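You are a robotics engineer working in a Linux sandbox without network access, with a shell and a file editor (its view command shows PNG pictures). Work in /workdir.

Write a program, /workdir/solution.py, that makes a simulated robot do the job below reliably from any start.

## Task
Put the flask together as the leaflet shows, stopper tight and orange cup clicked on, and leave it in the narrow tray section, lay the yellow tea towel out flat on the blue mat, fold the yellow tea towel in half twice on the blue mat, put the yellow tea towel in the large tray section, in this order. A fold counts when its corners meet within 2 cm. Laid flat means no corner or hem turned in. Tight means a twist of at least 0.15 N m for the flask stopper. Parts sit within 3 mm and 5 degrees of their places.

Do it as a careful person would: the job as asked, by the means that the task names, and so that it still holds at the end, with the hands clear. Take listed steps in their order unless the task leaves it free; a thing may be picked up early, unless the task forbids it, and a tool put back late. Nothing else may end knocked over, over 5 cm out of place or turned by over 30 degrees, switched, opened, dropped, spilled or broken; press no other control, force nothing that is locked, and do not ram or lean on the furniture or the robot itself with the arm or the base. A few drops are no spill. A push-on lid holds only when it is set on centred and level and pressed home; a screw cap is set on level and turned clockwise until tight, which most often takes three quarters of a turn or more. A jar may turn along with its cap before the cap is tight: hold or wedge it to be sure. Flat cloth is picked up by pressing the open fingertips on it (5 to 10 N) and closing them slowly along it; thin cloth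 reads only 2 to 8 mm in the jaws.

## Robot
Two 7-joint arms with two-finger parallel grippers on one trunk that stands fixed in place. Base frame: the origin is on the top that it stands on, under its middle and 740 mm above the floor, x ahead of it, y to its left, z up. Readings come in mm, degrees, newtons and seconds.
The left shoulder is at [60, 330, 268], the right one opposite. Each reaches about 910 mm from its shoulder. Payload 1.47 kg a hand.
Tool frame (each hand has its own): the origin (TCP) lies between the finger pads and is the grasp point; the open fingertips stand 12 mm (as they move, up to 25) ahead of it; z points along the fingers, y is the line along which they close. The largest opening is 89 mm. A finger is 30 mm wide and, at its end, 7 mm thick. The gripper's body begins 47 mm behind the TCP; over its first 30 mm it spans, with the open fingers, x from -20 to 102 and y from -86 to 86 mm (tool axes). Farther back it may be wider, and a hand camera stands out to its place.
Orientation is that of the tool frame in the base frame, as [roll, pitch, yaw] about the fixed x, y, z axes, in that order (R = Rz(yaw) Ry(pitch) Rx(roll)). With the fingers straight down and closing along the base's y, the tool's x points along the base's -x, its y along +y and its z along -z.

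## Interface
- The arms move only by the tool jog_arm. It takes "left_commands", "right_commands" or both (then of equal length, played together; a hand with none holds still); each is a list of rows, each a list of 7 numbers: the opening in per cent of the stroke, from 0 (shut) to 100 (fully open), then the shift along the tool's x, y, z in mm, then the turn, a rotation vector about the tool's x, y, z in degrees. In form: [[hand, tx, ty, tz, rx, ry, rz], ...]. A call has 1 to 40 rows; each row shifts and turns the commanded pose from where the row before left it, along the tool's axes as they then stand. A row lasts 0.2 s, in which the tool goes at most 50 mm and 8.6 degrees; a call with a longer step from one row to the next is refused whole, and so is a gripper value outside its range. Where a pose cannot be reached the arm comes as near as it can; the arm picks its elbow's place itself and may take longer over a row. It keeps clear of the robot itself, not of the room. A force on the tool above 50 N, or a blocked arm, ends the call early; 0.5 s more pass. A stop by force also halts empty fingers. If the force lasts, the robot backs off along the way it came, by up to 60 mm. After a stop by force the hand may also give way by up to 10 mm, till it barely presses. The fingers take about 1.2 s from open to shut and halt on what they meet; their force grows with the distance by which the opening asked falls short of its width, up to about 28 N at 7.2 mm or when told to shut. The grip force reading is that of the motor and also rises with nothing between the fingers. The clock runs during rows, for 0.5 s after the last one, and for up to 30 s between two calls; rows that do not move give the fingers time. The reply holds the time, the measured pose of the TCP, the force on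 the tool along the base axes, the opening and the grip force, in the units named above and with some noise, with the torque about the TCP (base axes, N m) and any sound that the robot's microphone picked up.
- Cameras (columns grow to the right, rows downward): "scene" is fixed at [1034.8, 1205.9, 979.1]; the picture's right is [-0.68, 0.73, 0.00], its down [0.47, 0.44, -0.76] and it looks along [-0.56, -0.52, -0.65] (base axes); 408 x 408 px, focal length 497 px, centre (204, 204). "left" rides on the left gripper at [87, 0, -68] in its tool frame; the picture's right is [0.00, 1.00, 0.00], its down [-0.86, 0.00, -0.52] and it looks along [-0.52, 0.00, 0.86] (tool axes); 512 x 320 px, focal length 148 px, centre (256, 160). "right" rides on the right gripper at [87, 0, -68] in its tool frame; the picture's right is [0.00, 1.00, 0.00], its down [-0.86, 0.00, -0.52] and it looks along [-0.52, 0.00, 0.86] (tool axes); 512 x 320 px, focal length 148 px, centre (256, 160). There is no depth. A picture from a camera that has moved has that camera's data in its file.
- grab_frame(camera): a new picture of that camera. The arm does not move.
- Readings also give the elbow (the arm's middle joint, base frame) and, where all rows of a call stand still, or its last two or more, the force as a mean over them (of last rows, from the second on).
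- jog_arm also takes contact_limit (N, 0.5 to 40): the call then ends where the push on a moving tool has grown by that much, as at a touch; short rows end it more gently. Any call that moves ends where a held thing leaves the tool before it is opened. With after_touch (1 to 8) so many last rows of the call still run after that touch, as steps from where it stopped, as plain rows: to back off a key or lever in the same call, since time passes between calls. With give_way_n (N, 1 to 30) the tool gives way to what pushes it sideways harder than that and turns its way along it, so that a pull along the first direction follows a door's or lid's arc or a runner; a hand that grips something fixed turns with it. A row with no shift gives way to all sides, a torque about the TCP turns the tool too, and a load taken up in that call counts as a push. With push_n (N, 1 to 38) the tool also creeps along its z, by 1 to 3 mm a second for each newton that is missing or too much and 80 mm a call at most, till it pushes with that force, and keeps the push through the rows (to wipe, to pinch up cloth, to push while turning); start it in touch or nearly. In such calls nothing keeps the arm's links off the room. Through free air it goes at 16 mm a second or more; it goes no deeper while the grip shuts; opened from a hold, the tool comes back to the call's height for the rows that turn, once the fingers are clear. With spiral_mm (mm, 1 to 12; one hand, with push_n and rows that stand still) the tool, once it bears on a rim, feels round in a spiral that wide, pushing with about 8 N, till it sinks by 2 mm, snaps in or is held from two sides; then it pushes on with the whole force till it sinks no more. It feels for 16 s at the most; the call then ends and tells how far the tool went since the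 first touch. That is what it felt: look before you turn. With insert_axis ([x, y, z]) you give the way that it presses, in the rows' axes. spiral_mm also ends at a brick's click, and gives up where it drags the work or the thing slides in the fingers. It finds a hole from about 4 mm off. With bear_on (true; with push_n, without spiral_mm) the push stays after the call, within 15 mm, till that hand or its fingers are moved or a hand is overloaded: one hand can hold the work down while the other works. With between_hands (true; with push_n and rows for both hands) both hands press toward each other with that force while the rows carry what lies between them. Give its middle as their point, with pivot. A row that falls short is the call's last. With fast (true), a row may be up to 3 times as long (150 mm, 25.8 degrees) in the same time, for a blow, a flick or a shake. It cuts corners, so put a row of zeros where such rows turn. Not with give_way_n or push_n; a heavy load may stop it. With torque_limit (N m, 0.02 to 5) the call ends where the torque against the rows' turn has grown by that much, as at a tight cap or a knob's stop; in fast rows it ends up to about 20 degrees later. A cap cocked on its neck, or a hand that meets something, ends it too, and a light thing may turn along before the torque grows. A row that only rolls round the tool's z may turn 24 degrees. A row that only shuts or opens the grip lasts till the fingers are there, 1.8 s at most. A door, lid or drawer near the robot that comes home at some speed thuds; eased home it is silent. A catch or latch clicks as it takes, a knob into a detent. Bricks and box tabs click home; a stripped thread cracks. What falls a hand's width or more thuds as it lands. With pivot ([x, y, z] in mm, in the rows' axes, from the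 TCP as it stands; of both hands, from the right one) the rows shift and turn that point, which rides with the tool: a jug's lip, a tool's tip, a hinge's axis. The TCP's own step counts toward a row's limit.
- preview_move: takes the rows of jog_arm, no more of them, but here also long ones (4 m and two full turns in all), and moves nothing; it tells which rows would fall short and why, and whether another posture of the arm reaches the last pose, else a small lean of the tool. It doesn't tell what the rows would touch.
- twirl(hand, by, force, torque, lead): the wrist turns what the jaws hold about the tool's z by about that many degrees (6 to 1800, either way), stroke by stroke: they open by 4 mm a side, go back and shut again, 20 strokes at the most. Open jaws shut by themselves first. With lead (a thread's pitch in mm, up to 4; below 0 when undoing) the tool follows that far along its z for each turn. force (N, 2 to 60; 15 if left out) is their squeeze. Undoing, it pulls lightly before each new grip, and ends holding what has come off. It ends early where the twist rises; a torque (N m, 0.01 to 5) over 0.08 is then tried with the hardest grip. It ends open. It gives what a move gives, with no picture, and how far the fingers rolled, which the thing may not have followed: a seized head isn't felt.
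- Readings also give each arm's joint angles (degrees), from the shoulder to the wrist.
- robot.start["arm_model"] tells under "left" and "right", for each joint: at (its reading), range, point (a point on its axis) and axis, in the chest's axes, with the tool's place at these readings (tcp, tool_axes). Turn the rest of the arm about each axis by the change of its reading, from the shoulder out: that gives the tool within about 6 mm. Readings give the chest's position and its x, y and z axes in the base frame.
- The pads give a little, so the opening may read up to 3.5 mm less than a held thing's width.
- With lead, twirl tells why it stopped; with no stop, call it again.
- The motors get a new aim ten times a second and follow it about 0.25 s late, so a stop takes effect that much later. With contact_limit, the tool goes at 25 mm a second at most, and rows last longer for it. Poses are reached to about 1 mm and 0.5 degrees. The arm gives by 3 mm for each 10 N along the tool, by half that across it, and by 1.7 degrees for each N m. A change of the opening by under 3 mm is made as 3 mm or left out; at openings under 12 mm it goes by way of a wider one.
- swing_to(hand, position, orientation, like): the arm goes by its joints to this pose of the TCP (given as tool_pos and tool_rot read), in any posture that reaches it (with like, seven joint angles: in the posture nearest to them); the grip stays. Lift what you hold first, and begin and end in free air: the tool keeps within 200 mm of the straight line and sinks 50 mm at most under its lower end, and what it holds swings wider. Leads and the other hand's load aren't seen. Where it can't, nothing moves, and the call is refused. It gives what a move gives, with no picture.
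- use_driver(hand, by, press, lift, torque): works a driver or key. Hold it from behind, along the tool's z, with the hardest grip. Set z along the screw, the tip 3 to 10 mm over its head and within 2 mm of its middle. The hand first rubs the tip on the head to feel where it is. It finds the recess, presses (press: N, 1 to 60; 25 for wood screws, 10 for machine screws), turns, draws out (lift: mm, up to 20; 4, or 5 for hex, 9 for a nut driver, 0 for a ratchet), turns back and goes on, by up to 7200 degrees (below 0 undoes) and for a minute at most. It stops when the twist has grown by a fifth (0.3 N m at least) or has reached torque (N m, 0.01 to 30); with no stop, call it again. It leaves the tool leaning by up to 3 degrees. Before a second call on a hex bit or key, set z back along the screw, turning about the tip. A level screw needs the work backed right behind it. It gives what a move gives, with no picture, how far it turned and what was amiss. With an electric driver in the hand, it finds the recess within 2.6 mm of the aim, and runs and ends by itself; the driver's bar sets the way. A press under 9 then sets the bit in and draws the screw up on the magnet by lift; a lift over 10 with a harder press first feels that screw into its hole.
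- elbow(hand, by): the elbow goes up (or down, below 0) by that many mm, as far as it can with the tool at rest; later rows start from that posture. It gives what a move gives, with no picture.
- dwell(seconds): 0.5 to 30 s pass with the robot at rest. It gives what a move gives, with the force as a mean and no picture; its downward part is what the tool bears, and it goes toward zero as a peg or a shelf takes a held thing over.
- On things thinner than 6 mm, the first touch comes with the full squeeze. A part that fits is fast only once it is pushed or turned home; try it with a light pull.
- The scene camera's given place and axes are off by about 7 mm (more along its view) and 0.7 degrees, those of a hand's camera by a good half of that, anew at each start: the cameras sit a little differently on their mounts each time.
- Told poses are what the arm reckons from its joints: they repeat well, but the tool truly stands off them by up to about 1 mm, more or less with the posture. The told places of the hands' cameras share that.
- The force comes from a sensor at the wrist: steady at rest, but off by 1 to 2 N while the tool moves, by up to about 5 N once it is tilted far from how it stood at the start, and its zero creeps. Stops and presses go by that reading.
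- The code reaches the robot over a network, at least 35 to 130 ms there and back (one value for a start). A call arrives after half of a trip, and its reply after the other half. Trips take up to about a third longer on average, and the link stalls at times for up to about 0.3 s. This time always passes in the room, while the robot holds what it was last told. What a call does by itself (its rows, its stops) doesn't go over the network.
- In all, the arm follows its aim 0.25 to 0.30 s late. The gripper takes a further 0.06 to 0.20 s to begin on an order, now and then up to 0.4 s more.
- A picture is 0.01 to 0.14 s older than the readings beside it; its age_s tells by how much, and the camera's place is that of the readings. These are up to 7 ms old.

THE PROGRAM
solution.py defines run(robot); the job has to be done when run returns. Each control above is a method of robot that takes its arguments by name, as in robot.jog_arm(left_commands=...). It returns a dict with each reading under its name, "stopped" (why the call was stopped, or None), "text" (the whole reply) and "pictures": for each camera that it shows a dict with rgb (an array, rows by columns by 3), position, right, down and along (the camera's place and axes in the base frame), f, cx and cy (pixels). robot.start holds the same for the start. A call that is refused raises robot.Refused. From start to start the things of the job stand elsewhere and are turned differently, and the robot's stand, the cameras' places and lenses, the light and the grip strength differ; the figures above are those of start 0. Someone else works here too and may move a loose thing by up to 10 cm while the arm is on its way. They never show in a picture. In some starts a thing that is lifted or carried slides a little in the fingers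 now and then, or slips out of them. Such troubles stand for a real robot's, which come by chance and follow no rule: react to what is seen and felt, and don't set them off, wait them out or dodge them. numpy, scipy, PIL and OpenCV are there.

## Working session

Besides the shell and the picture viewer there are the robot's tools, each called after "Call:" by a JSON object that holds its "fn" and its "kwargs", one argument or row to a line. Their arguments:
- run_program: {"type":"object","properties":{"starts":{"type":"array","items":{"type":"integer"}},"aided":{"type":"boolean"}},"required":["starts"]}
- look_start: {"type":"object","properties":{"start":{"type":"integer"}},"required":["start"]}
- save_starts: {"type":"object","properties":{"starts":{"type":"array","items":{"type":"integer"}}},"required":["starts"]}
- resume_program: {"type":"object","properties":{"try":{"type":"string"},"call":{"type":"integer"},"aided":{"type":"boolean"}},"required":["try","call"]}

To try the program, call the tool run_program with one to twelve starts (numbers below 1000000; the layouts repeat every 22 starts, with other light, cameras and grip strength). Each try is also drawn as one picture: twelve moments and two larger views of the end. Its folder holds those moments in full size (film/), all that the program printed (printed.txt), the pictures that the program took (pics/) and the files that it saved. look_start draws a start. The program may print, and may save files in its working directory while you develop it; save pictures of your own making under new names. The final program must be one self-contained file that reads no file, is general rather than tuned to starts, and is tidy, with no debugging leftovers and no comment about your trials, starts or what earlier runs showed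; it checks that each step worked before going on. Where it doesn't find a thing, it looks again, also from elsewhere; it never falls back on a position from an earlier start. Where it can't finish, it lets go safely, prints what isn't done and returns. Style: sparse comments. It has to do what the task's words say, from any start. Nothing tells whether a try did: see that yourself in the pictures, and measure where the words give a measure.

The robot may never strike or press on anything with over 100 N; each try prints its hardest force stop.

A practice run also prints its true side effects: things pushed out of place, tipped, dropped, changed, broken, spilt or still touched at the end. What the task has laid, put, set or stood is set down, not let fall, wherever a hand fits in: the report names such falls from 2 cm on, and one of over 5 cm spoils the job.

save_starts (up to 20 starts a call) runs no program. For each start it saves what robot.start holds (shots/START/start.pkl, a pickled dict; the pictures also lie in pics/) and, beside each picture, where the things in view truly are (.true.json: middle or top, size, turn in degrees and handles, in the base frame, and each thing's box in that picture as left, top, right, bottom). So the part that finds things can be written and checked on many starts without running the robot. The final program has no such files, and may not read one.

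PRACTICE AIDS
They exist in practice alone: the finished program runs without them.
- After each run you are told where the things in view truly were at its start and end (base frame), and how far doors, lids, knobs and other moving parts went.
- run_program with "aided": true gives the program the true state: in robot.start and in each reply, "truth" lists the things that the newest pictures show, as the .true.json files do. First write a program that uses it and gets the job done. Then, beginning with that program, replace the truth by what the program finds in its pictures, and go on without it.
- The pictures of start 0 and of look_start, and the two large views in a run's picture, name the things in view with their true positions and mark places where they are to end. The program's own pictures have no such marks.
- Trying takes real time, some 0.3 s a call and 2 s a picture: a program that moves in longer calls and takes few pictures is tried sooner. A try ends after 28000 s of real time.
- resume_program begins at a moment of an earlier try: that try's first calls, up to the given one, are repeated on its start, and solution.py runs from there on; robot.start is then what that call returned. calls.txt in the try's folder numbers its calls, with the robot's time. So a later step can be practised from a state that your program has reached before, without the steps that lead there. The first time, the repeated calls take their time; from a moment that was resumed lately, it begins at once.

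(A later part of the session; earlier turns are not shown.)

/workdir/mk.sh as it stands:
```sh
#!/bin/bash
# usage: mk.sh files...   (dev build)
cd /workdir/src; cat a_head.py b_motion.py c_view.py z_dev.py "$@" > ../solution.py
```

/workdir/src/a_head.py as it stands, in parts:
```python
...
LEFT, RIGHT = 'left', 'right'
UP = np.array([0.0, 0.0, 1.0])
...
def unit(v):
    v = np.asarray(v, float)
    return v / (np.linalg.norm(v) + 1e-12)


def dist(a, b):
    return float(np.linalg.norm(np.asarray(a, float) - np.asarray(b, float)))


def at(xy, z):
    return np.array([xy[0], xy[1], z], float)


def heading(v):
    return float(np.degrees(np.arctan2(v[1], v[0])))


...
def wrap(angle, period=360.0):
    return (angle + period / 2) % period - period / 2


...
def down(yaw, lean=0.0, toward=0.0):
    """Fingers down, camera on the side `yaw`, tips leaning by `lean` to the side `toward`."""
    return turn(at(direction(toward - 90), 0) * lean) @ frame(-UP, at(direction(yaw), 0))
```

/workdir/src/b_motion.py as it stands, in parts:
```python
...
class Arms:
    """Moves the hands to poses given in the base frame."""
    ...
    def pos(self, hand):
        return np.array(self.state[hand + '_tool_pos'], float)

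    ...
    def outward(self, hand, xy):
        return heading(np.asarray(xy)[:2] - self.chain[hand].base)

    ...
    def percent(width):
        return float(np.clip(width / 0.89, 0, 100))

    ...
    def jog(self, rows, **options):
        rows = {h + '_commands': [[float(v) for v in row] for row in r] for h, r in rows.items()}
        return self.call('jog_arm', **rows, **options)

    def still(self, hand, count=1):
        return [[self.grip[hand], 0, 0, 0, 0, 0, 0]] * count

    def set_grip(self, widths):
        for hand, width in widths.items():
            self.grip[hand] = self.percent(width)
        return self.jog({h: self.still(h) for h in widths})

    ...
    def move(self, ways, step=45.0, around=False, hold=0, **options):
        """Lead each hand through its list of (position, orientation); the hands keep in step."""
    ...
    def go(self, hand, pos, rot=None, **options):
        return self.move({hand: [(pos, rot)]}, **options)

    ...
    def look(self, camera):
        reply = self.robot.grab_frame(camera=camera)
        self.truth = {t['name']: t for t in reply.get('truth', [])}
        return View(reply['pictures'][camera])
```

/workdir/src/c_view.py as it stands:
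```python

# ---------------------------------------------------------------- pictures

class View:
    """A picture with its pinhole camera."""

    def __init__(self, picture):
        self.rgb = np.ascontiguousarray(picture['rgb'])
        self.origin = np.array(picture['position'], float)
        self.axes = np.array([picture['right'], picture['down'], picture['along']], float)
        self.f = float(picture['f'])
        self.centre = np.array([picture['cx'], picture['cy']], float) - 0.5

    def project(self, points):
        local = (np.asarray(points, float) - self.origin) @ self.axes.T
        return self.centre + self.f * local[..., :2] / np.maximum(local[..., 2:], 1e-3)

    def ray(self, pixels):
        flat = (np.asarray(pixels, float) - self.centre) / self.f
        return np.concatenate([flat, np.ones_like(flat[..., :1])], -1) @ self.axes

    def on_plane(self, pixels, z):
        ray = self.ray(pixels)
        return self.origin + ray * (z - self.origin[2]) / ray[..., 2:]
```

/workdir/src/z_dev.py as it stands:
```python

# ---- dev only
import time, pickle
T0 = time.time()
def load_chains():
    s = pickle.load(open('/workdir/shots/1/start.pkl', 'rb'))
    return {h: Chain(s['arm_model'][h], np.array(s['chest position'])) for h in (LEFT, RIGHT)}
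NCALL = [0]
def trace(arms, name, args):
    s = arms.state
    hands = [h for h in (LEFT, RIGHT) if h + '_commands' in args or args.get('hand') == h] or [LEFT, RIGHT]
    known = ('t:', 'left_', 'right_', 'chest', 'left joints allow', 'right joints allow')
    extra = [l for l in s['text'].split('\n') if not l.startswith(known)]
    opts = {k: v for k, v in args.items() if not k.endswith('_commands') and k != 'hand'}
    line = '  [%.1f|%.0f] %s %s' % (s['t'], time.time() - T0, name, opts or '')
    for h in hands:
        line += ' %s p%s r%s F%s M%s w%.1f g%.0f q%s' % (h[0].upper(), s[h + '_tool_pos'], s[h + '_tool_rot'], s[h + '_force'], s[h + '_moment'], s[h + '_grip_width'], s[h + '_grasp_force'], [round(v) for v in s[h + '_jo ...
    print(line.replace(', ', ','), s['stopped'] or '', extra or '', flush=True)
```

View /workdir/viz/m.png

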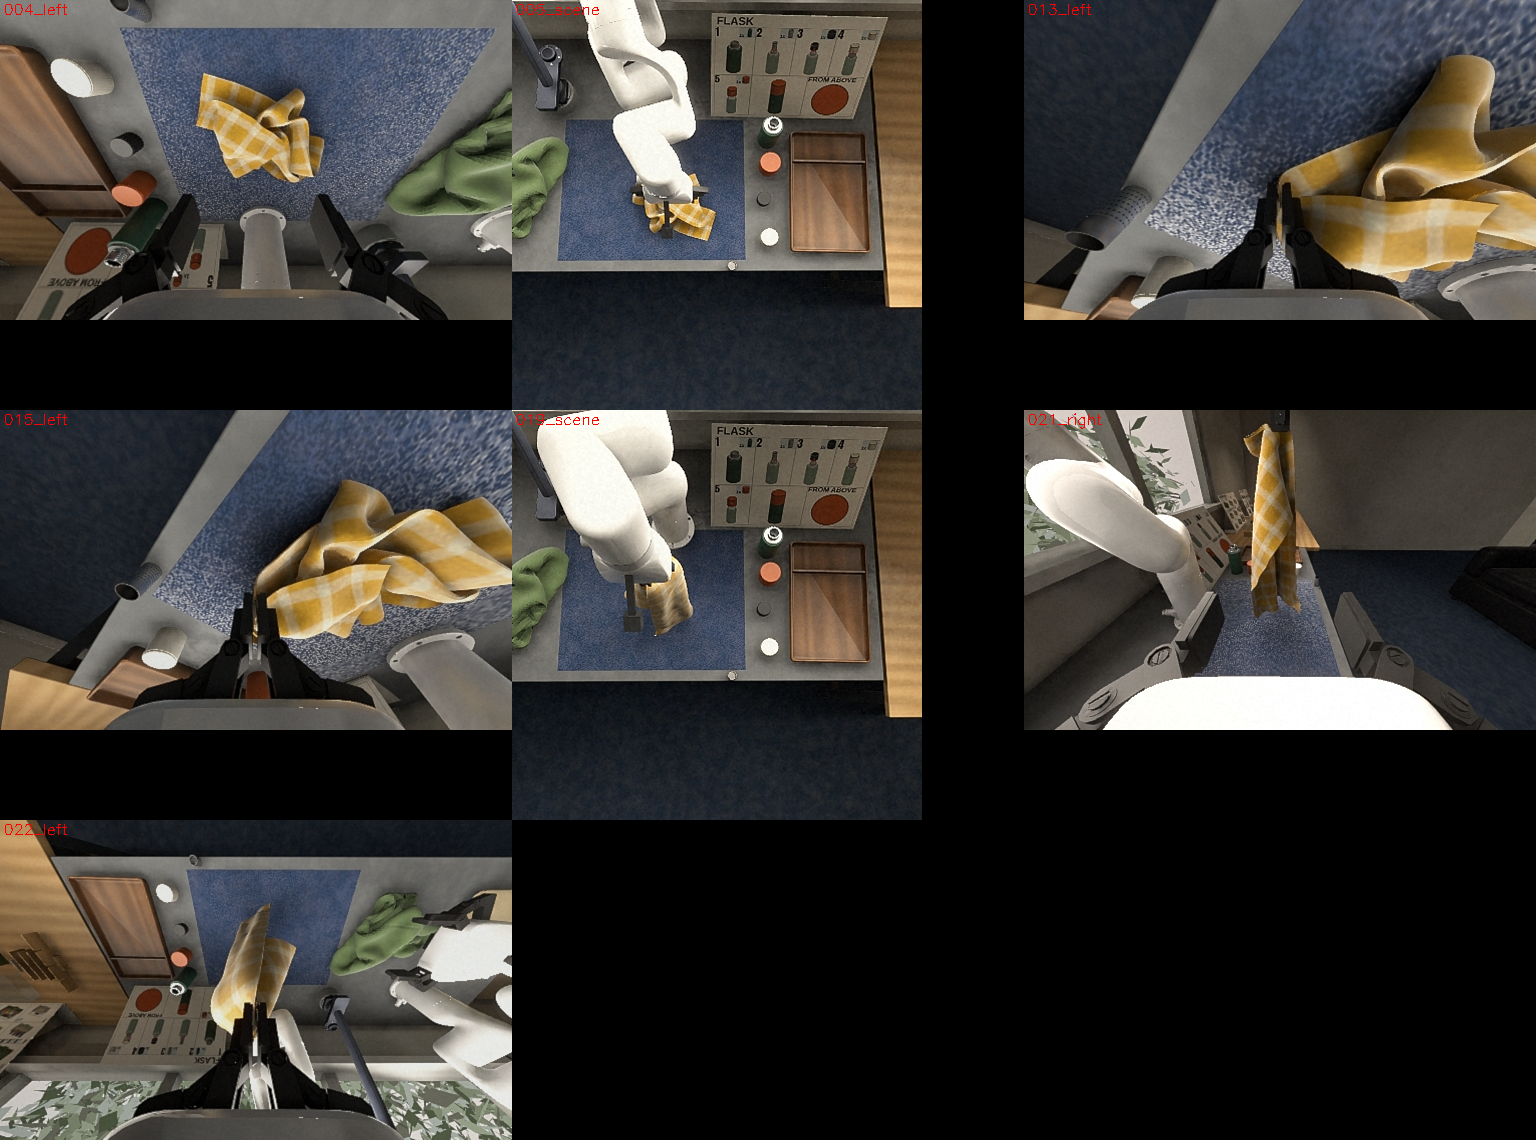

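```bash
cd /workdir; python3 - <<'E'
import re
s=open('src/z_dev.py').read()
s=s.replace("s['stopped'] or '', extra or ''","[e[:150] for e in extra] or ''")
open('src/z_dev.py','w').write(s)
E
cat > src/x2.py <<'E'

def pinch(arms, spots, opening=40, push=7):
    for h in spots: arms.grip[h] = arms.percent(opening)
    arms.move({h: [(at(xy, 130), R)] for h, (xy, R) in spots.items()}, around=True)
    arms.move({h: [(at(xy, 34), R)] for h, (xy, R) in spots.items()})
    arms.jog({h: arms.still(h, 6) for h in spots}, push_n=push)
    g = arms.percent(opening)
    for h in spots: arms.grip[h] = 0
    arms.jog({h: [[g * 0.5, 0, 0, 0, 0, 0, 0]] + arms.still(h, 2) for h in spots}, push_n=push)

def pick_yaw(arms, hand, xy, yaw):
    o = arms.outward(hand, xy)
    return o + wrap(yaw - o, 180)

def tool(arms, hand, xy, yaw):
    r = dist(xy[:2], arms.chain[hand].base)
    lean = np.degrees(np.arcsin(np.clip((245 - r) / 247, 0, 0.6)))
    return down(yaw, lean, arms.outward(hand, xy) + 180)

def survey(arms, tag):
    arms.move({LEFT: [(at((330, 330), 360), down(0))], RIGHT: [(at((330, -60), 300), down(50))]}, around=True)
    arms.look(LEFT)
    T = arms.truth['yellow tea towel']; print(tag, T['own_corners'], T['lies_open'], T['top_z'])
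    return np.array(T['own_corners']), np.array(T['centre'])

def release(arms, hands):
    arms.set_grip({h: 45 for h in hands})
    arms.move({h: [(arms.pos(h) + UP * 110, None)] for h in hands})

def lay_one(arms, xy, yaw):
    pinch(arms, {LEFT: (xy, tool(arms, LEFT, xy, pick_yaw(arms, LEFT, xy, yaw)))})
    arms.move({LEFT: [(arms.pos(LEFT) + UP * 150, None), (at((350, 560), 530), down(0))]}, hold=4)
    arms.move({LEFT: [(at((350, 480), 380), None), (at((350, 230), 130), None), (at((350, 90), 40), None)]}, step=35)
    release(arms, [LEFT])

def run(robot):
    arms = Arms(robot)
    arms.move({LEFT: [(at((250, 600), 340), down(60))], RIGHT: [(at((330, -60), 300), down(50))]}, around=True)
    c, m = survey(arms, 'start')
    k = np.argmax(np.linalg.norm((c - m)[:, :2], axis=1) - 1000 * (np.linalg.norm(c[:, :2] - (60, 330), axis=1) < 200))
    d = unit((m - c[k])[:2])
    lay_one(arms, c[k][:2] + 22 * d, heading(d) + 90)
    c, m = survey(arms, 'first')
    k = np.argmax(c[:, 1])
    d = unit((m - c[k])[:2])
    lay_one(arms, c[k][:2] + 22 * d, heading(d) + 90)
    c, m = survey(arms, 'second')
    spots = {}
    for h, j in ((RIGHT, k), (LEFT, (k + 2) % 4)):
        d = unit((m - c[j])[:2]); xy = c[j][:2] + 22 * d
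        spots[h] = xy, tool(arms, h, xy, pick_yaw(arms, h, xy, heading(d) + 90))
    arms.go(LEFT, at(spots[LEFT][0], 250), around=True)
    pinch(arms, spots)
    def both(x, z, span, mid=320, step=40, **kw):
        return {LEFT: (at((x, mid + span / 2), z), None), RIGHT: (at((x, mid - span / 2), z), None)}
    def way(*pts): return {h: [p[h] for p in pts] for h in (LEFT, RIGHT)}
    arms.move(way(both(380, 330, 400), both(460, 330, 430)), hold=3)
    arms.look('scene'); print(arms.truth['yellow tea towel'])
    for span in (445, 460):
        arms.move(way(both(460, 330, span)), hold=3)
    arms.move(way(both(440, 230, 450), both(300, 90, 450), both(200, 40, 450)), step=30)
    release(arms, [LEFT, RIGHT])
    arms.go(RIGHT, at((330, -60), 300), down(50), around=True)
    c, m = survey(arms, 'third')
    arms.look('scene')
E
./mk.sh x2.py
```

```text
(no output)
```

Call:
{"fn": "run_program", "kwargs": {
  "starts": [1,2,3,4],
  "aided": true
}}

```text
start 1: the program ran to its end; ended at 83 s after 39 calls; force stops 0; side effects: none; picture: runs/006_start1/film.png
truly, at the start (base frame, mm): narrow tray section top [153.0, 777.0, 6.0], turned 89.0 degrees; flask body middle [123.0, 606.0, 68.0], turned -93.0 degrees; tea strainer middle [488.0, 498.0, 21.0], turned 26.0 degrees; white cup middle [411.0, 600.0, 20.0], turned 16.0 degrees; flask stopper middle [303.0, 589.0, 16.0], turned 112.0 degrees; orange cup middle [205.0, 606.0, 26.0], turned 107.0 degrees; yellow tea towel middle [307.0, 326.0, 22.0], its own corners [[324.0, 290.0, 2.0], [247.0, 247.0, 6.0], [317.0, 298.0, 38.0], [418.0, 430.0, 2.0]], 24% lying open; blue mat top [267.0, 277.0, 1.0], turned 90.0 degrees; large tray section top [322.0, 773.0, 6.0], turned 89.0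 degrees; flask leaflet middle [-40.0, 652.0, 133.0], turned 89.0 degrees; picnic tray middle [280.0, 774.0, 14.0], turned 89.0 degrees; green shorts middle [281.0, -122.0, 30.0], its own corners (two of the hem, then the upper outer ends) [[232.0, -80.0, 1.0], [252.0, -188.0, 1.0], [270.0, -208.0, 35.0], [178.0, -118.0, 2.0]], the middle of its top edge [308.0, -204.0, 49.0], 23% lying open
truly, at the end (base frame, mm): narrow tray section top [153.0, 777.0, 6.0], turned 89.0 degrees; flask body middle [123.0, 606.0, 68.0], turned -93.0 degrees; tea strainer middle [488.0, 498.0, 21.0], turned 26.0 degrees; white cup middle [411.0, 600.0, 20.0], turned 16.0 degrees; flask stopper middle [303.0, 589.0, 16.0], turned 112.0 degrees; orange cup middle [206.0, 610.0, 26.0], turned 106.0 degrees; yellow tea towel middle [340.0, 487.0, 15.0], its own corners [[387.0, 589.0, 21.0], [188.0, 563.0, 1.0], [325.0, 428.0, 3.0], [533.0, 357.0, -9.0]], 36% lying open; blue mat top [267.0, 277.0, 1.0], turned 90.0 degrees; large tray section top [322.0, 773.0, 6.0], turned 89.0 degrees; green shorts middle [281.0, -122.0, 30.0], its own corners (two of the hem, then the upper outer ends) [[232.0, -80.0, 1.0], [252.0, -188.0, 1.0], [270.0, -208.0, 35.0], [178.0, -118.0, 2.0]], the middle of its top edge [308.0, -204.0, 49.0], 23% lying open
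13,5,172,4,22,-12] R p[339.2,246.9,29.2] r[-180.0,-0.2,12.6] F[-0.1,-2.6,8.1] M[-0.06,0.1,0.01] w1.4 g2 q[54,48,14,82,-14,52,59] 
  [69.4|165] jog_arm  L p[458.3,535.8,325.5] r[-179.9,0.1,13.1] F[-0.2,-0.1,-0.6] M[0.01,-0.04,0.01] w2.7 g20 q[-28,-6,0,108,0,78,-14] R p[458.1,103.3,324.6] r[179.9,0.0,12.5] F[-0.1,-0.5,-0.3] M[0.08,-0.02,0.01] w0.3 g0 q[38,24,14,70,-6,87,38] ['stopped in row 12 (right hand): the held thing left the tool; the commanded pose is now the measured one']
{'name': 'yellow tea towel', 'centre': [444.0, 491.0, 125.0], 'corners': [[531.0, 347.0, -3.0], [499.0, 594.0, 122.0], [356.0, 520.0, 97.0], [328.0, 425.0, 3.0]], 'top_z': 319.0, 'own_corners': [[472.0, 609.0, 123.0], [448.0, 546.0, 292.0], [328.0, 425.0, 3.0], [531.0, 347.0, -3.0]], 'lies_open': 0.24}
  [71.0|170] jog_arm  L p[459.9,542.7,330.1] r[-179.9,0.0,13.1] F[-0.1,-0.2,-0.4] M[0.03,-0.02,0.0] w2.7 g20 q[-28,-5,0,106,0,79,-15] R p[460.3,97.3,329.8] r[179.9,0.0,12.6] F[0.2,-0.3,0.0] M[0.05,0.03,0.0] w0.3 g0 q[37,24,14,70,-6,87,38] 
  [72.4|174] jog_arm  L p[460.3,550.2,329.9] r[-179.9,0.0,13.1] F[-0.1,-0.4,-0.6] M[0.05,-0.03,0.0] w2.7 g20 q[-28,-4,0,105,0,79,-16] R p[459.8,90.2,329.8] r[179.9,0.0,12.6] F[-0.2,0.2,-0.2] M[-0.02,-0.02,0.01] w0.3 g0 q[36,22,14,72,-5,87,37] 
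  [76.1|190] jog_arm  L p[199.9,543.8,40.3] r[-179.9,0.0,13.1] F[0.2,-0.3,0.0] M[0.03,-0.01,0.01] w2.7 g20 q[-43,-18,-18,172,-12,26,-35] R p[199.9,95.0,40.6] r[179.8,-0.1,12.5] F[0.0,0.0,-0.1] M[0.01,0.01,0.0] w0.3 g0 q[51,16,20,133,-10,32,67] 
  [77.5|194] jog_arm  L p[199.4,543.6,40.2] r[-179.9,0.0,13.1] F[0.0,-0.2,-0.1] M[0.03,0.0,0.0] w44.9 g0 q[-43,-18,-18,172,-12,26,-35] R p[199.7,95.0,40.3] r[179.9,-0.1,12.6] F[0.0,-0.2,-0.2] M[0.03,0.0,0.01] w45.2 g0 q[51,16,20,133,-10,32,67] 
  [78.7|197] jog_arm  L p[199.5,544.0,150.8] r[-179.8,-0.1,13.1] F[-0.1,-0.1,-0.2] M[0.0,-0.02,0.0] w44.9 g0 q[-45,-41,-13,164,-10,56,-36] R p[199.8,94.8,150.1] r[180.0,-0.1,12.6] F[0.1,-0.2,-0.4] M[0.04,0.01,0.01] w45.2 g0 q[49,2,23,129,-1,50,60] 
  [80.8|198] jog_arm  R p[330.5,-59.7,300.9] r[-179.8,0.1,49.8] F[-0.3,0.1,-0.2] M[-0.01,-0.04,0.01] w45.2 g0 q[39,-19,5,124,2,75,-6] 
  [83.0|200] jog_arm  L p[329.9,330.4,359.7] r[-180.0,-0.1,0.2] F[-0.3,-0.5,-0.1] M[0.06,-0.05,0.01] w44.9 g0 q[-24,-42,15,129,10,92,-12] R p[330.4,-59.8,299.8] r[179.8,-0.1,50.3] F[-0.1,-0.3,-0.5] M[0.04,-0.02,0.01] w45.2 g0 q[39,-19,5,124,2,75,-7] 
third [[387.0, 589.0, 21.0], [188.0, 563.0, 1.0], [325.0, 428.0, 3.0], [533.0, 357.0, -9.0]] 0.36 52.0

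start 2: the program ran to its end; ended at 89 s after 39 calls; force stops 0; side effects: none; picture: runs/006_start2/film.png
truly, at the start (base frame, mm): narrow tray section top [130.0, 823.0, 6.0], turned 86.0 degrees; flask body middle [106.0, 649.0, 68.0], turned -89.0 degrees; tea strainer middle [500.0, 694.0, 21.0], turned 52.0 degrees; white cup middle [308.0, 642.0, 20.0], turned 81.0 degrees; flask stopper middle [429.0, 644.0, 16.0], turned 40.0 degrees; orange cup middle [199.0, 641.0, 26.0], turned -113.0 degrees; yellow tea towel middle [230.0, 400.0, 20.0], its own corners [[256.0, 375.0, 2.0], [186.0, 320.0, 2.0], [237.0, 408.0, 27.0], [278.0, 554.0, 2.0]], 26% lying open; blue mat top [267.0, 327.0, 1.0], turned 90.0 degrees; large tray section top [299.0, 812.0, 6.0], turned 86.0 degrees; flask leaflet middle [-73.0, 646.0, 133.0], turned 91.0 degrees; picnic tray middle [257.0, 815.0, 14.0], turned 86.0 degrees; green shorts middle [281.0, -72.0, 30.0], its own corners (two of the hem, then the upper outer ends) [[232.0, -30.0, 1.0], [252.0, -138.0, 1.0], [270.0, -158.0, 35.0], [178.0, -68.0, 2.0]], the middle of its top edge [308.0, -154.0, 49.0], 23% lying open
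truly, at the end (base frame, mm): narrow tray section top [130.0, 823.0, 6.0], turned 86.0 degrees; flask body middle [106.0, 649.0, 68.0], turned -89.0 degrees; tea strainer middle [500.0, 694.0, 21.0], turned 52.0 degrees; white cup middle [308.0, 642.0, 20.0], turned 81.0 degrees; flask stopper middle [429.0, 644.0, 16.0], turned 40.0 degrees; orange cup middle [199.0, 641.0, 26.0], turned -113.0 degrees; yellow tea towel middle [230.0, 325.0, 11.0], its own corners [[339.0, 228.0, 2.0], [242.0, 83.0, 15.0], [348.0, 424.0, 11.0], [211.0, 546.0, 2.0]], 40% lying open; blue mat top [267.0, 327.0, 1.0], turned 90.0 degrees; large tray section top [299.0, 812.0, 6.0], turned 86.0 degrees; green shorts middle [281.0, -72.0, 30.0], its own corners (two of the hem, then the upper outer ends) [[232.0, -30.0, 1.0], [252.0, -138.0, 1.0], [270.0, -158.0, 35.0], [178.0, -68.0, 2.0]], the middle of its top edge [308.0, -154.0, 49.0], 23% lying open
 jog_arm {'push_n': 7} L p[413.2,459.2,27.4] r[-179.9,0.1,-12.8] F[0.5,-0.9,6.3] M[-0.12,0.08,0.0] w3.2 g9 q[-24,7,4,148,-1,25,-32] R p[354.1,119.6,28.4] r[179.8,-0.3,-6.6] F[-0.4,-1.2,7.0] M[-0.08,-0.02,-0.01] w2.4 g4 q[44,30,14,112,-12,39,72] 
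  [71.9|186] jog_arm  L p[460.1,532.9,325.5] r[179.7,0.3,-13.1] F[0.4,-4.7,-0.2] M[-0.16,0.04,-0.04] w2.7 g9 q[-25,-6,-2,107,0,79,-40] R p[460.4,104.7,326.7] r[-180.0,0.0,-6.2] F[-0.2,5.1,-0.2] M[0.06,0.02,0.1] w3.6 g8 q[37,25,15,68,-6,87,57] 
{'name': 'yellow tea towel', 'centre': [458.0, 300.0, 263.0], 'corners': [[508.0, 81.0, 267.0], [489.0, 527.0, 303.0], [445.0, 536.0, 300.0], [438.0, 80.0, 279.0]], 'top_z': 325.0, 'own_corners': [[454.0, 210.0, 117.0], [489.0, 68.0, 255.0], [427.0, 404.0, 137.0], [465.0, 535.0, 292.0]], 'lies_open': 0.24}
  [73.3|191] jog_arm  L p[459.9,540.4,330.2] r[179.5,0.3,-13.2] F[0.0,-7.3,-0.1] M[-0.22,0.0,-0.06] w2.7 g8 q[-26,-5,-2,106,0,80,-41] R p[458.5,99.7,329.8] r[-179.8,0.0,-6.1] F[0.2,7.7,-0.2] M[0.16,0.08,0.11] w2.7 g6 q[37,24,15,70,-6,87,56] 
  [75.5|198] jog_arm  L p[461.2,547.2,329.4] r[179.2,0.3,-13.6] F[-0.1,-12.5,-0.1] M[-0.34,0.0,-0.13] w3.2 g9 q[-26,-4,-3,104,0,80,-42] R p[458.7,93.1,331.3] r[-178.9,0.1,-5.6] F[0.3,12.7,0.1] M[0.33,0.04,0.13] w2.0 g28 q[36,22,15,73,-5,86,55] 
  [79.1|211] jog_arm  L p[197.5,546.6,36.9] r[178.8,0.3,-13.2] F[0.5,-12.0,0.6] M[-0.31,0.0,-0.13] w3.2 g9 q[-43,-16,-18,171,-11,26,-63] R p[203.7,93.6,43.2] r[-178.7,-0.1,-6.3] F[0.3,11.8,0.4] M[0.33,0.05,0.13] w2.0 g28 q[50,15,21,134,-10,31,85] 
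  [82.2|224] jog_arm  L p[195.7,540.2,34.8] r[177.5,0.2,-13.8] F[0.3,0.1,0.2] M[-0.02,0.05,0.0] w44.4 g0 q[-42,-16,-19,171,-10,27,-65] R p[205.5,102.9,48.3] r[-177.2,-0.4,-5.9] F[0.3,0.2,0.1] M[-0.03,0.06,0.0] w45.2 g0 q[50,15,21,134,-10,30,84] 
  [84.2|228] jog_arm  L p[198.6,548.3,148.3] r[-179.8,0.3,-12.7] F[0.2,0.0,-0.2] M[0.0,0.03,0.0] w44.4 g0 q[-44,-40,-14,164,-11,56,-61] R p[203.8,91.4,147.5] r[-179.9,0.0,-6.6] F[0.0,0.3,0.3] M[-0.04,0.01,0.01] w45.2 g0 q[48,1,24,130,-1,49,78] 
  [86.2|230] jog_arm  R p[330.6,-59.5,301.0] r[-179.9,0.2,50.3] F[0.2,0.0,-0.2] M[-0.01,0.03,0.01] w45.2 g0 q[40,-19,4,124,2,75,-7] 
  [88.4|232] jog_arm  L p[328.4,329.8,361.3] r[-179.9,0.0,-0.1] F[-0.1,0.3,0.0] M[-0.06,0.0,0.0] w44.4 g0 q[-30,-43,18,129,12,93,-16] R p[330.1,-58.9,300.7] r[179.6,0.0,49.7] F[0.2,0.2,0.1] M[-0.03,0.04,0.0] w45.2 g0 q[40,-19,4,124,1,75,-6] 
third [[339.0, 228.0, 2.0], [242.0, 83.0, 15.0], [348.0, 424.0, 11.0], [211.0, 546.0, 2.0]] 0.4 46.0

start 3: the program ran to its end; ended at 91 s after 39 calls; force stops 1, the hardest at 50 N; side effects: none; picture: runs/006_start3/film.png
truly, at the start (base frame, mm): narrow tray section top [162.0, 831.0, 6.0], turned 86.0 degrees; flask body middle [105.0, 636.0, 68.0], turned 94.0 degrees; tea strainer middle [303.0, 665.0, 21.0], turned -43.0 degrees; white cup middle [396.0, 629.0, 20.0], turned 4.0 degrees; flask stopper middle [496.0, 543.0, 16.0], turned -124.0 degrees; orange cup middle [238.0, 635.0, 26.0], turned 84.0 degrees; yellow tea towel middle [232.0, 372.0, 22.0], its own corners [[264.0, 341.0, 2.0], [176.0, 303.0, 2.0], [242.0, 359.0, 56.0], [319.0, 497.0, 3.0]], 24% lying open; blue mat top [267.0, 327.0, 1.0], turned 90.0 degrees; large tray section top [330.0, 819.0, 6.0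], turned 86.0 degrees; flask leaflet middle [-75.0, 680.0, 133.0], turned 87.0 degrees; green shorts middle [281.0, -72.0, 30.0], its own corners (two of the hem, then the upper outer ends) [[232.0, -30.0, 1.0], [252.0, -138.0, 1.0], [270.0, -158.0, 35.0], [178.0, -68.0, 2.0]], the middle of its top edge [308.0, -154.0, 49.0], 23% lying open; picnic tray middle [288.0, 822.0, 14.0], turned 86.0 degrees
truly, at the end (base frame, mm): narrow tray section top [162.0, 831.0, 6.0], turned 86.0 degrees; flask body middle [105.0, 636.0, 68.0], turned 94.0 degrees; tea strainer middle [303.0, 665.0, 21.0], turned -43.0 degrees; white cup middle [396.0, 629.0, 20.0], turned 4.0 degrees; orange cup middle [238.0, 635.0, 26.0], turned 84.0 degrees; yellow tea towel middle [401.0, 527.0, 6.0], its own corners [[495.0, 573.0, 14.0], [531.0, 513.0, -115.0], [485.0, 588.0, 30.0], [239.0, 601.0, 16.0]], 29% lying open; blue mat top [267.0, 327.0, 1.0], turned 90.0 degrees; large tray section top [330.0, 819.0, 6.0], turned 86.0 degrees; green shorts middle [281.0, -72.0, 30.0], its own corners (two of the hem, then the upper outer ends) [[232.0, -30.0, 1.0], [252.0, -138.0, 1.0], [270.0, -158.0, 35.0], [178.0, -68.0, 2.0]], the middle of its top edge [308.0, -154.0, 49.0], 23% lying open
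0.01,0.29] w2.5 g23 q[36,25,17,69,-6,86,49] 
{'name': 'yellow tea towel', 'centre': [477.0, 309.0, 268.0], 'corners': [[524.0, 536.0, 266.0], [456.0, 521.0, 299.0], [418.0, 115.0, 295.0], [506.0, 107.0, 301.0]], 'top_z': 329.0, 'own_corners': [[512.0, 280.0, 225.0], [473.0, 107.0, 304.0], [519.0, 361.0, 94.0], [524.0, 536.0, 266.0]], 'lies_open': 0.27}
  [77.4|202] jog_arm  L p[460.8,531.5,327.7] r[178.1,-0.3,-12.9] F[-0.4,1.0,-0.1] M[-0.11,-0.04,0.01] w2.5 g22 q[-24,-5,-3,106,1,80,-40] R p[454.5,106.8,330.1] r[-177.9,0.2,4.0] F[0.7,-0.4,-0.2] M[0.02,0.08,0.0] w0.0 g19 q[35,23,17,71,-5,85,47] ['stops so far: 1, the hardest at 50 N', 'stopped in row 3 (right hand): the force on the tool passed its limit at 50 N (the readings are from after the stop); the commanded pose is now the me']
  [78.9|206] jog_arm  L p[461.2,548.7,330.2] r[178.1,-0.4,-13.1] F[0.1,-0.2,-0.5] M[0.05,0.0,0.03] w2.5 g22 q[-25,-4,-4,104,1,81,-43] R p[459.3,91.2,330.3] r[-177.8,0.2,4.1] F[0.2,0.2,-0.1] M[-0.02,0.02,0.01] w0.0 g18 q[33,21,16,74,-4,84,45] ['stops so far: 1, the hardest at 50 N']
  [82.7|222] jog_arm  L p[198.5,543.9,40.8] r[178.1,-0.4,-13.0] F[0.4,0.0,-0.3] M[0.02,-0.02,0.02] w2.5 g23 q[-40,-17,-21,170,-12,28,-63] R p[199.9,95.9,40.2] r[-177.8,0.2,4.0] F[0.1,-0.2,0.0] M[0.02,0.02,0.0] w0.0 g19 q[49,15,22,135,-10,29,74] ['stops so far: 1, the hardest at 50 N']
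  [84.8|230] jog_arm  L p[198.9,544.2,41.0] r[178.1,-0.4,-13.0] F[0.0,0.0,0.0] M[0.01,-0.02,0.01] w44.8 g0 q[-40,-17,-21,170,-12,28,-63] R p[200.0,95.9,40.0] r[-177.8,0.2,4.0] F[0.1,-0.3,-0.1] M[0.05,0.02,0.01] w45.1 g0 q[49,15,22,135,-10,29,74] ['stops so far: 1, the hardest at 50 N']
  [86.1|234] jog_arm  L p[200.3,543.8,150.9] r[178.3,-0.4,-13.0] F[0.2,-0.1,0.0] M[0.02,0.02,0.01] w44.8 g0 q[-43,-39,-15,163,-10,58,-62] R p[199.4,95.3,149.8] r[-177.7,0.2,4.0] F[0.0,-0.1,-0.4] M[0.0,0.0,-0.01] w45.1 g0 q[46,0,26,131,1,47,67] ['stops so far: 1, the hardest at 50 N']
  [88.1|236] jog_arm  R p[330.5,-59.5,301.1] r[-179.9,0.1,49.9] F[0.0,-0.1,-0.4] M[-0.02,-0.01,0.01] w45.1 g0 q[38,-19,6,124,2,75,-7] ['stops so far: 1, the hardest at 50 N']
  [90.5|239] jog_arm  L p[329.7,330.3,360.0] r[179.9,0.1,-0.1] F[0.1,-0.2,0.0] M[0.02,0.0,0.01] w44.8 g0 q[-28,-43,18,129,12,92,-15] R p[330.1,-59.6,299.7] r[179.8,0.1,50.0] F[0.1,0.0,-0.4] M[-0.01,0.01,0.0] w45.1 g0 q[38,-19,6,124,2,75,-7] ['stops so far: 1, the hardest at 50 N']
third [[495.0, 573.0, 14.0], [531.0, 513.0, -115.0], [485.0, 588.0, 30.0], [239.0, 601.0, 16.0]] 0.29 41.0

start 4: the program ran to its end; ended at 87 s after 39 calls; force stops 0; side effects: none; picture: runs/006_start4/film.png
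truly, at the start (base frame, mm): narrow tray section top [147.0, 817.0, 6.0], turned 95.0 degrees; flask body middle [84.0, 646.0, 68.0], turned -161.0 degrees; tea strainer middle [474.0, 630.0, 21.0], turned -133.0 degrees; white cup middle [248.0, 626.0, 20.0], turned 17.0 degrees; flask stopper middle [356.0, 645.0, 16.0], turned -67.0 degrees; orange cup middle [169.0, 645.0, 26.0], turned 98.0 degrees; yellow tea towel middle [300.0, 405.0, 18.0], its own corners [[337.0, 373.0, 2.0], [263.0, 321.0, 2.0], [177.0, 523.0, 2.0], [395.0, 544.0, 2.0]], 32% lying open; blue mat top [267.0, 327.0, 1.0], turned 90.0 degrees; large tray section top [316.0, 831.0, 6.0], turned 95.0 degrees; flask leaflet middle [-75.0, 638.0, 133.0], turned 89.0 degrees; picnic tray middle [274.0, 827.0, 14.0], turned 95.0 degrees; green shorts middle [281.0, -72.0, 30.0], its own corners (two of the hem, then the upper outer ends) [[232.0, -30.0, 1.0], [252.0, -138.0, 1.0], [270.0, -158.0, 35.0], [178.0, -68.0, 2.0]], the middle of its top edge [308.0, -154.0, 49.0], 23% lying open
truly, at the end (base frame, mm): narrow tray section top [147.0, 817.0, 6.0], turned 95.0 degrees; flask body middle [84.0, 646.0, 68.0], turned -161.0 degrees; tea strainer middle [474.0, 630.0, 21.0], turned -133.0 degrees; white cup middle [248.0, 626.0, 20.0], turned 17.0 degrees; flask stopper middle [356.0, 645.0, 16.0], turned -67.0 degrees; orange cup middle [169.0, 645.0, 26.0], turned 98.0 degrees; yellow tea towel middle [300.0, 311.0, 8.0], its own corners [[311.0, 69.0, 3.0], [395.0, 223.0, 2.0], [329.0, 549.0, 2.0], [397.0, 385.0, 2.0]], 45% lying open; blue mat top [267.0, 327.0, 1.0], turned 90.0 degrees; large tray section top [316.0, 831.0, 6.0], turned 95.0 degrees; green shorts middle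 [281.0, -72.0, 30.0], its own corners (two of the hem, then the upper outer ends) [[232.0, -30.0, 1.0], [252.0, -138.0, 1.0], [270.0, -158.0, 35.0], [178.0, -68.0, 2.0]], the middle of its top edge [308.0, -154.0, 49.0], 23% lying open
6.0, 84.0, 252.0]], 'top_z': 315.0, 'own_corners': [[472.0, 96.0, 277.0], [439.0, 216.0, 73.0], [459.0, 536.0, 303.0], [442.0, 401.0, 102.0]], 'lies_open': 0.16}
  [75.3|195] jog_arm  L p[459.8,542.0,329.7] r[180.0,0.1,-18.6] F[-0.6,-1.3,0.0] M[-0.02,-0.08,0.02] w2.9 g7 q[-99,61,117,101,-55,108,-4] R p[460.1,98.3,329.8] r[-179.8,-0.3,1.7] F[0.3,1.6,-0.2] M[-0.05,0.04,-0.02] w2.9 g7 q[37,23,14,70,-6,87,48] 
  [76.7|198] jog_arm  L p[459.5,550.6,330.4] r[180.0,0.1,-18.5] F[0.2,-2.2,0.2] M[-0.03,0.02,0.04] w3.2 g9 q[-98,62,117,100,-56,109,-4] R p[459.9,89.9,330.4] r[-179.7,-0.3,1.6] F[0.1,2.4,-0.3] M[0.02,0.02,-0.04] w3.2 g8 q[36,22,14,72,-5,86,48] 
  [80.5|208] jog_arm  L p[310.2,540.2,97.9] r[-179.4,0.0,-19.9] F[-0.1,-0.7,0.5] M[-0.07,0.0,0.02] w2.9 g7 q[-136,83,104,149,-75,91,-6] R p[303.4,93.9,93.2] r[-179.8,-0.3,1.6] F[0.1,1.1,-0.1] M[0.0,0.01,-0.02] w2.9 g7 q[43,15,18,123,-7,42,64] ['the left forearm leant on something, up to 49 N', 'hardest press of base, trunk or arm so far: 45 N', 'stops so far: 1', 'stopped in row 13 (left hand): the arm was blocked (forearm on something outside); the commanded pose is now the measured one']
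  [82.1|213] jog_arm  L p[310.4,539.4,98.0] r[-179.5,0.0,-20.1] F[0.0,0.2,0.6] M[-0.04,0.02,0.0] w44.8 g0 q[-136,83,104,149,-75,91,-6] R p[303.4,93.9,93.1] r[-179.7,-0.3,1.6] F[0.3,0.0,-0.1] M[-0.01,0.04,0.0] w44.8 g0 q[43,15,18,123,-7,42,64] ['the left forearm leant on something, up to 8 N', 'hardest press of base, trunk or arm so far: 45 N', 'stops so far: 1']
  [83.3|214] jog_arm  L p[309.6,539.7,208.5] r[-179.4,-0.1,-20.0] F[0.2,0.1,0.4] M[-0.04,0.03,0.0] w44.8 g0 q[-134,78,122,140,-58,100,-7] R p[303.4,94.2,203.5] r[-179.6,-0.3,1.6] F[0.0,-0.1,-0.4] M[0.01,0.0,0.0] w44.8 g0 q[42,5,19,116,-2,59,60] ['the left forearm leant on something, up to 5 N', 'hardest press of base, trunk or arm so far: 45 N', 'stops so far: 1']
  [85.1|216] jog_arm  R p[329.7,-59.7,301.0] r[180.0,0.0,50.2] F[0.1,0.3,-0.2] M[-0.04,0.01,0.0] w44.8 g0 q[36,-19,8,124,2,75,-8] ['hardest press of base, trunk or arm so far: 45 N', 'stops so far: 1']
  [87.2|217] jog_arm  L p[329.8,329.6,359.8] r[-180.0,0.1,0.0] F[-0.2,0.0,0.3] M[0.0,-0.02,-0.01] w44.8 g0 q[-119,54,147,127,-27,101,35] R p[330.6,-60.5,299.6] r[179.9,0.3,49.6] F[0.0,0.2,-0.3] M[-0.02,0.0,0.0] w44.8 g0 q[36,-19,8,124,2,75,-7] ['hardest press of base, trunk or arm so far: 45 N', 'stops so far: 1']
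third [[311.0, 69.0, 3.0], [395.0, 223.0, 2.0], [329.0, 549.0, 2.0], [397.0, 385.0, 2.0]] 0.45 34.0
```

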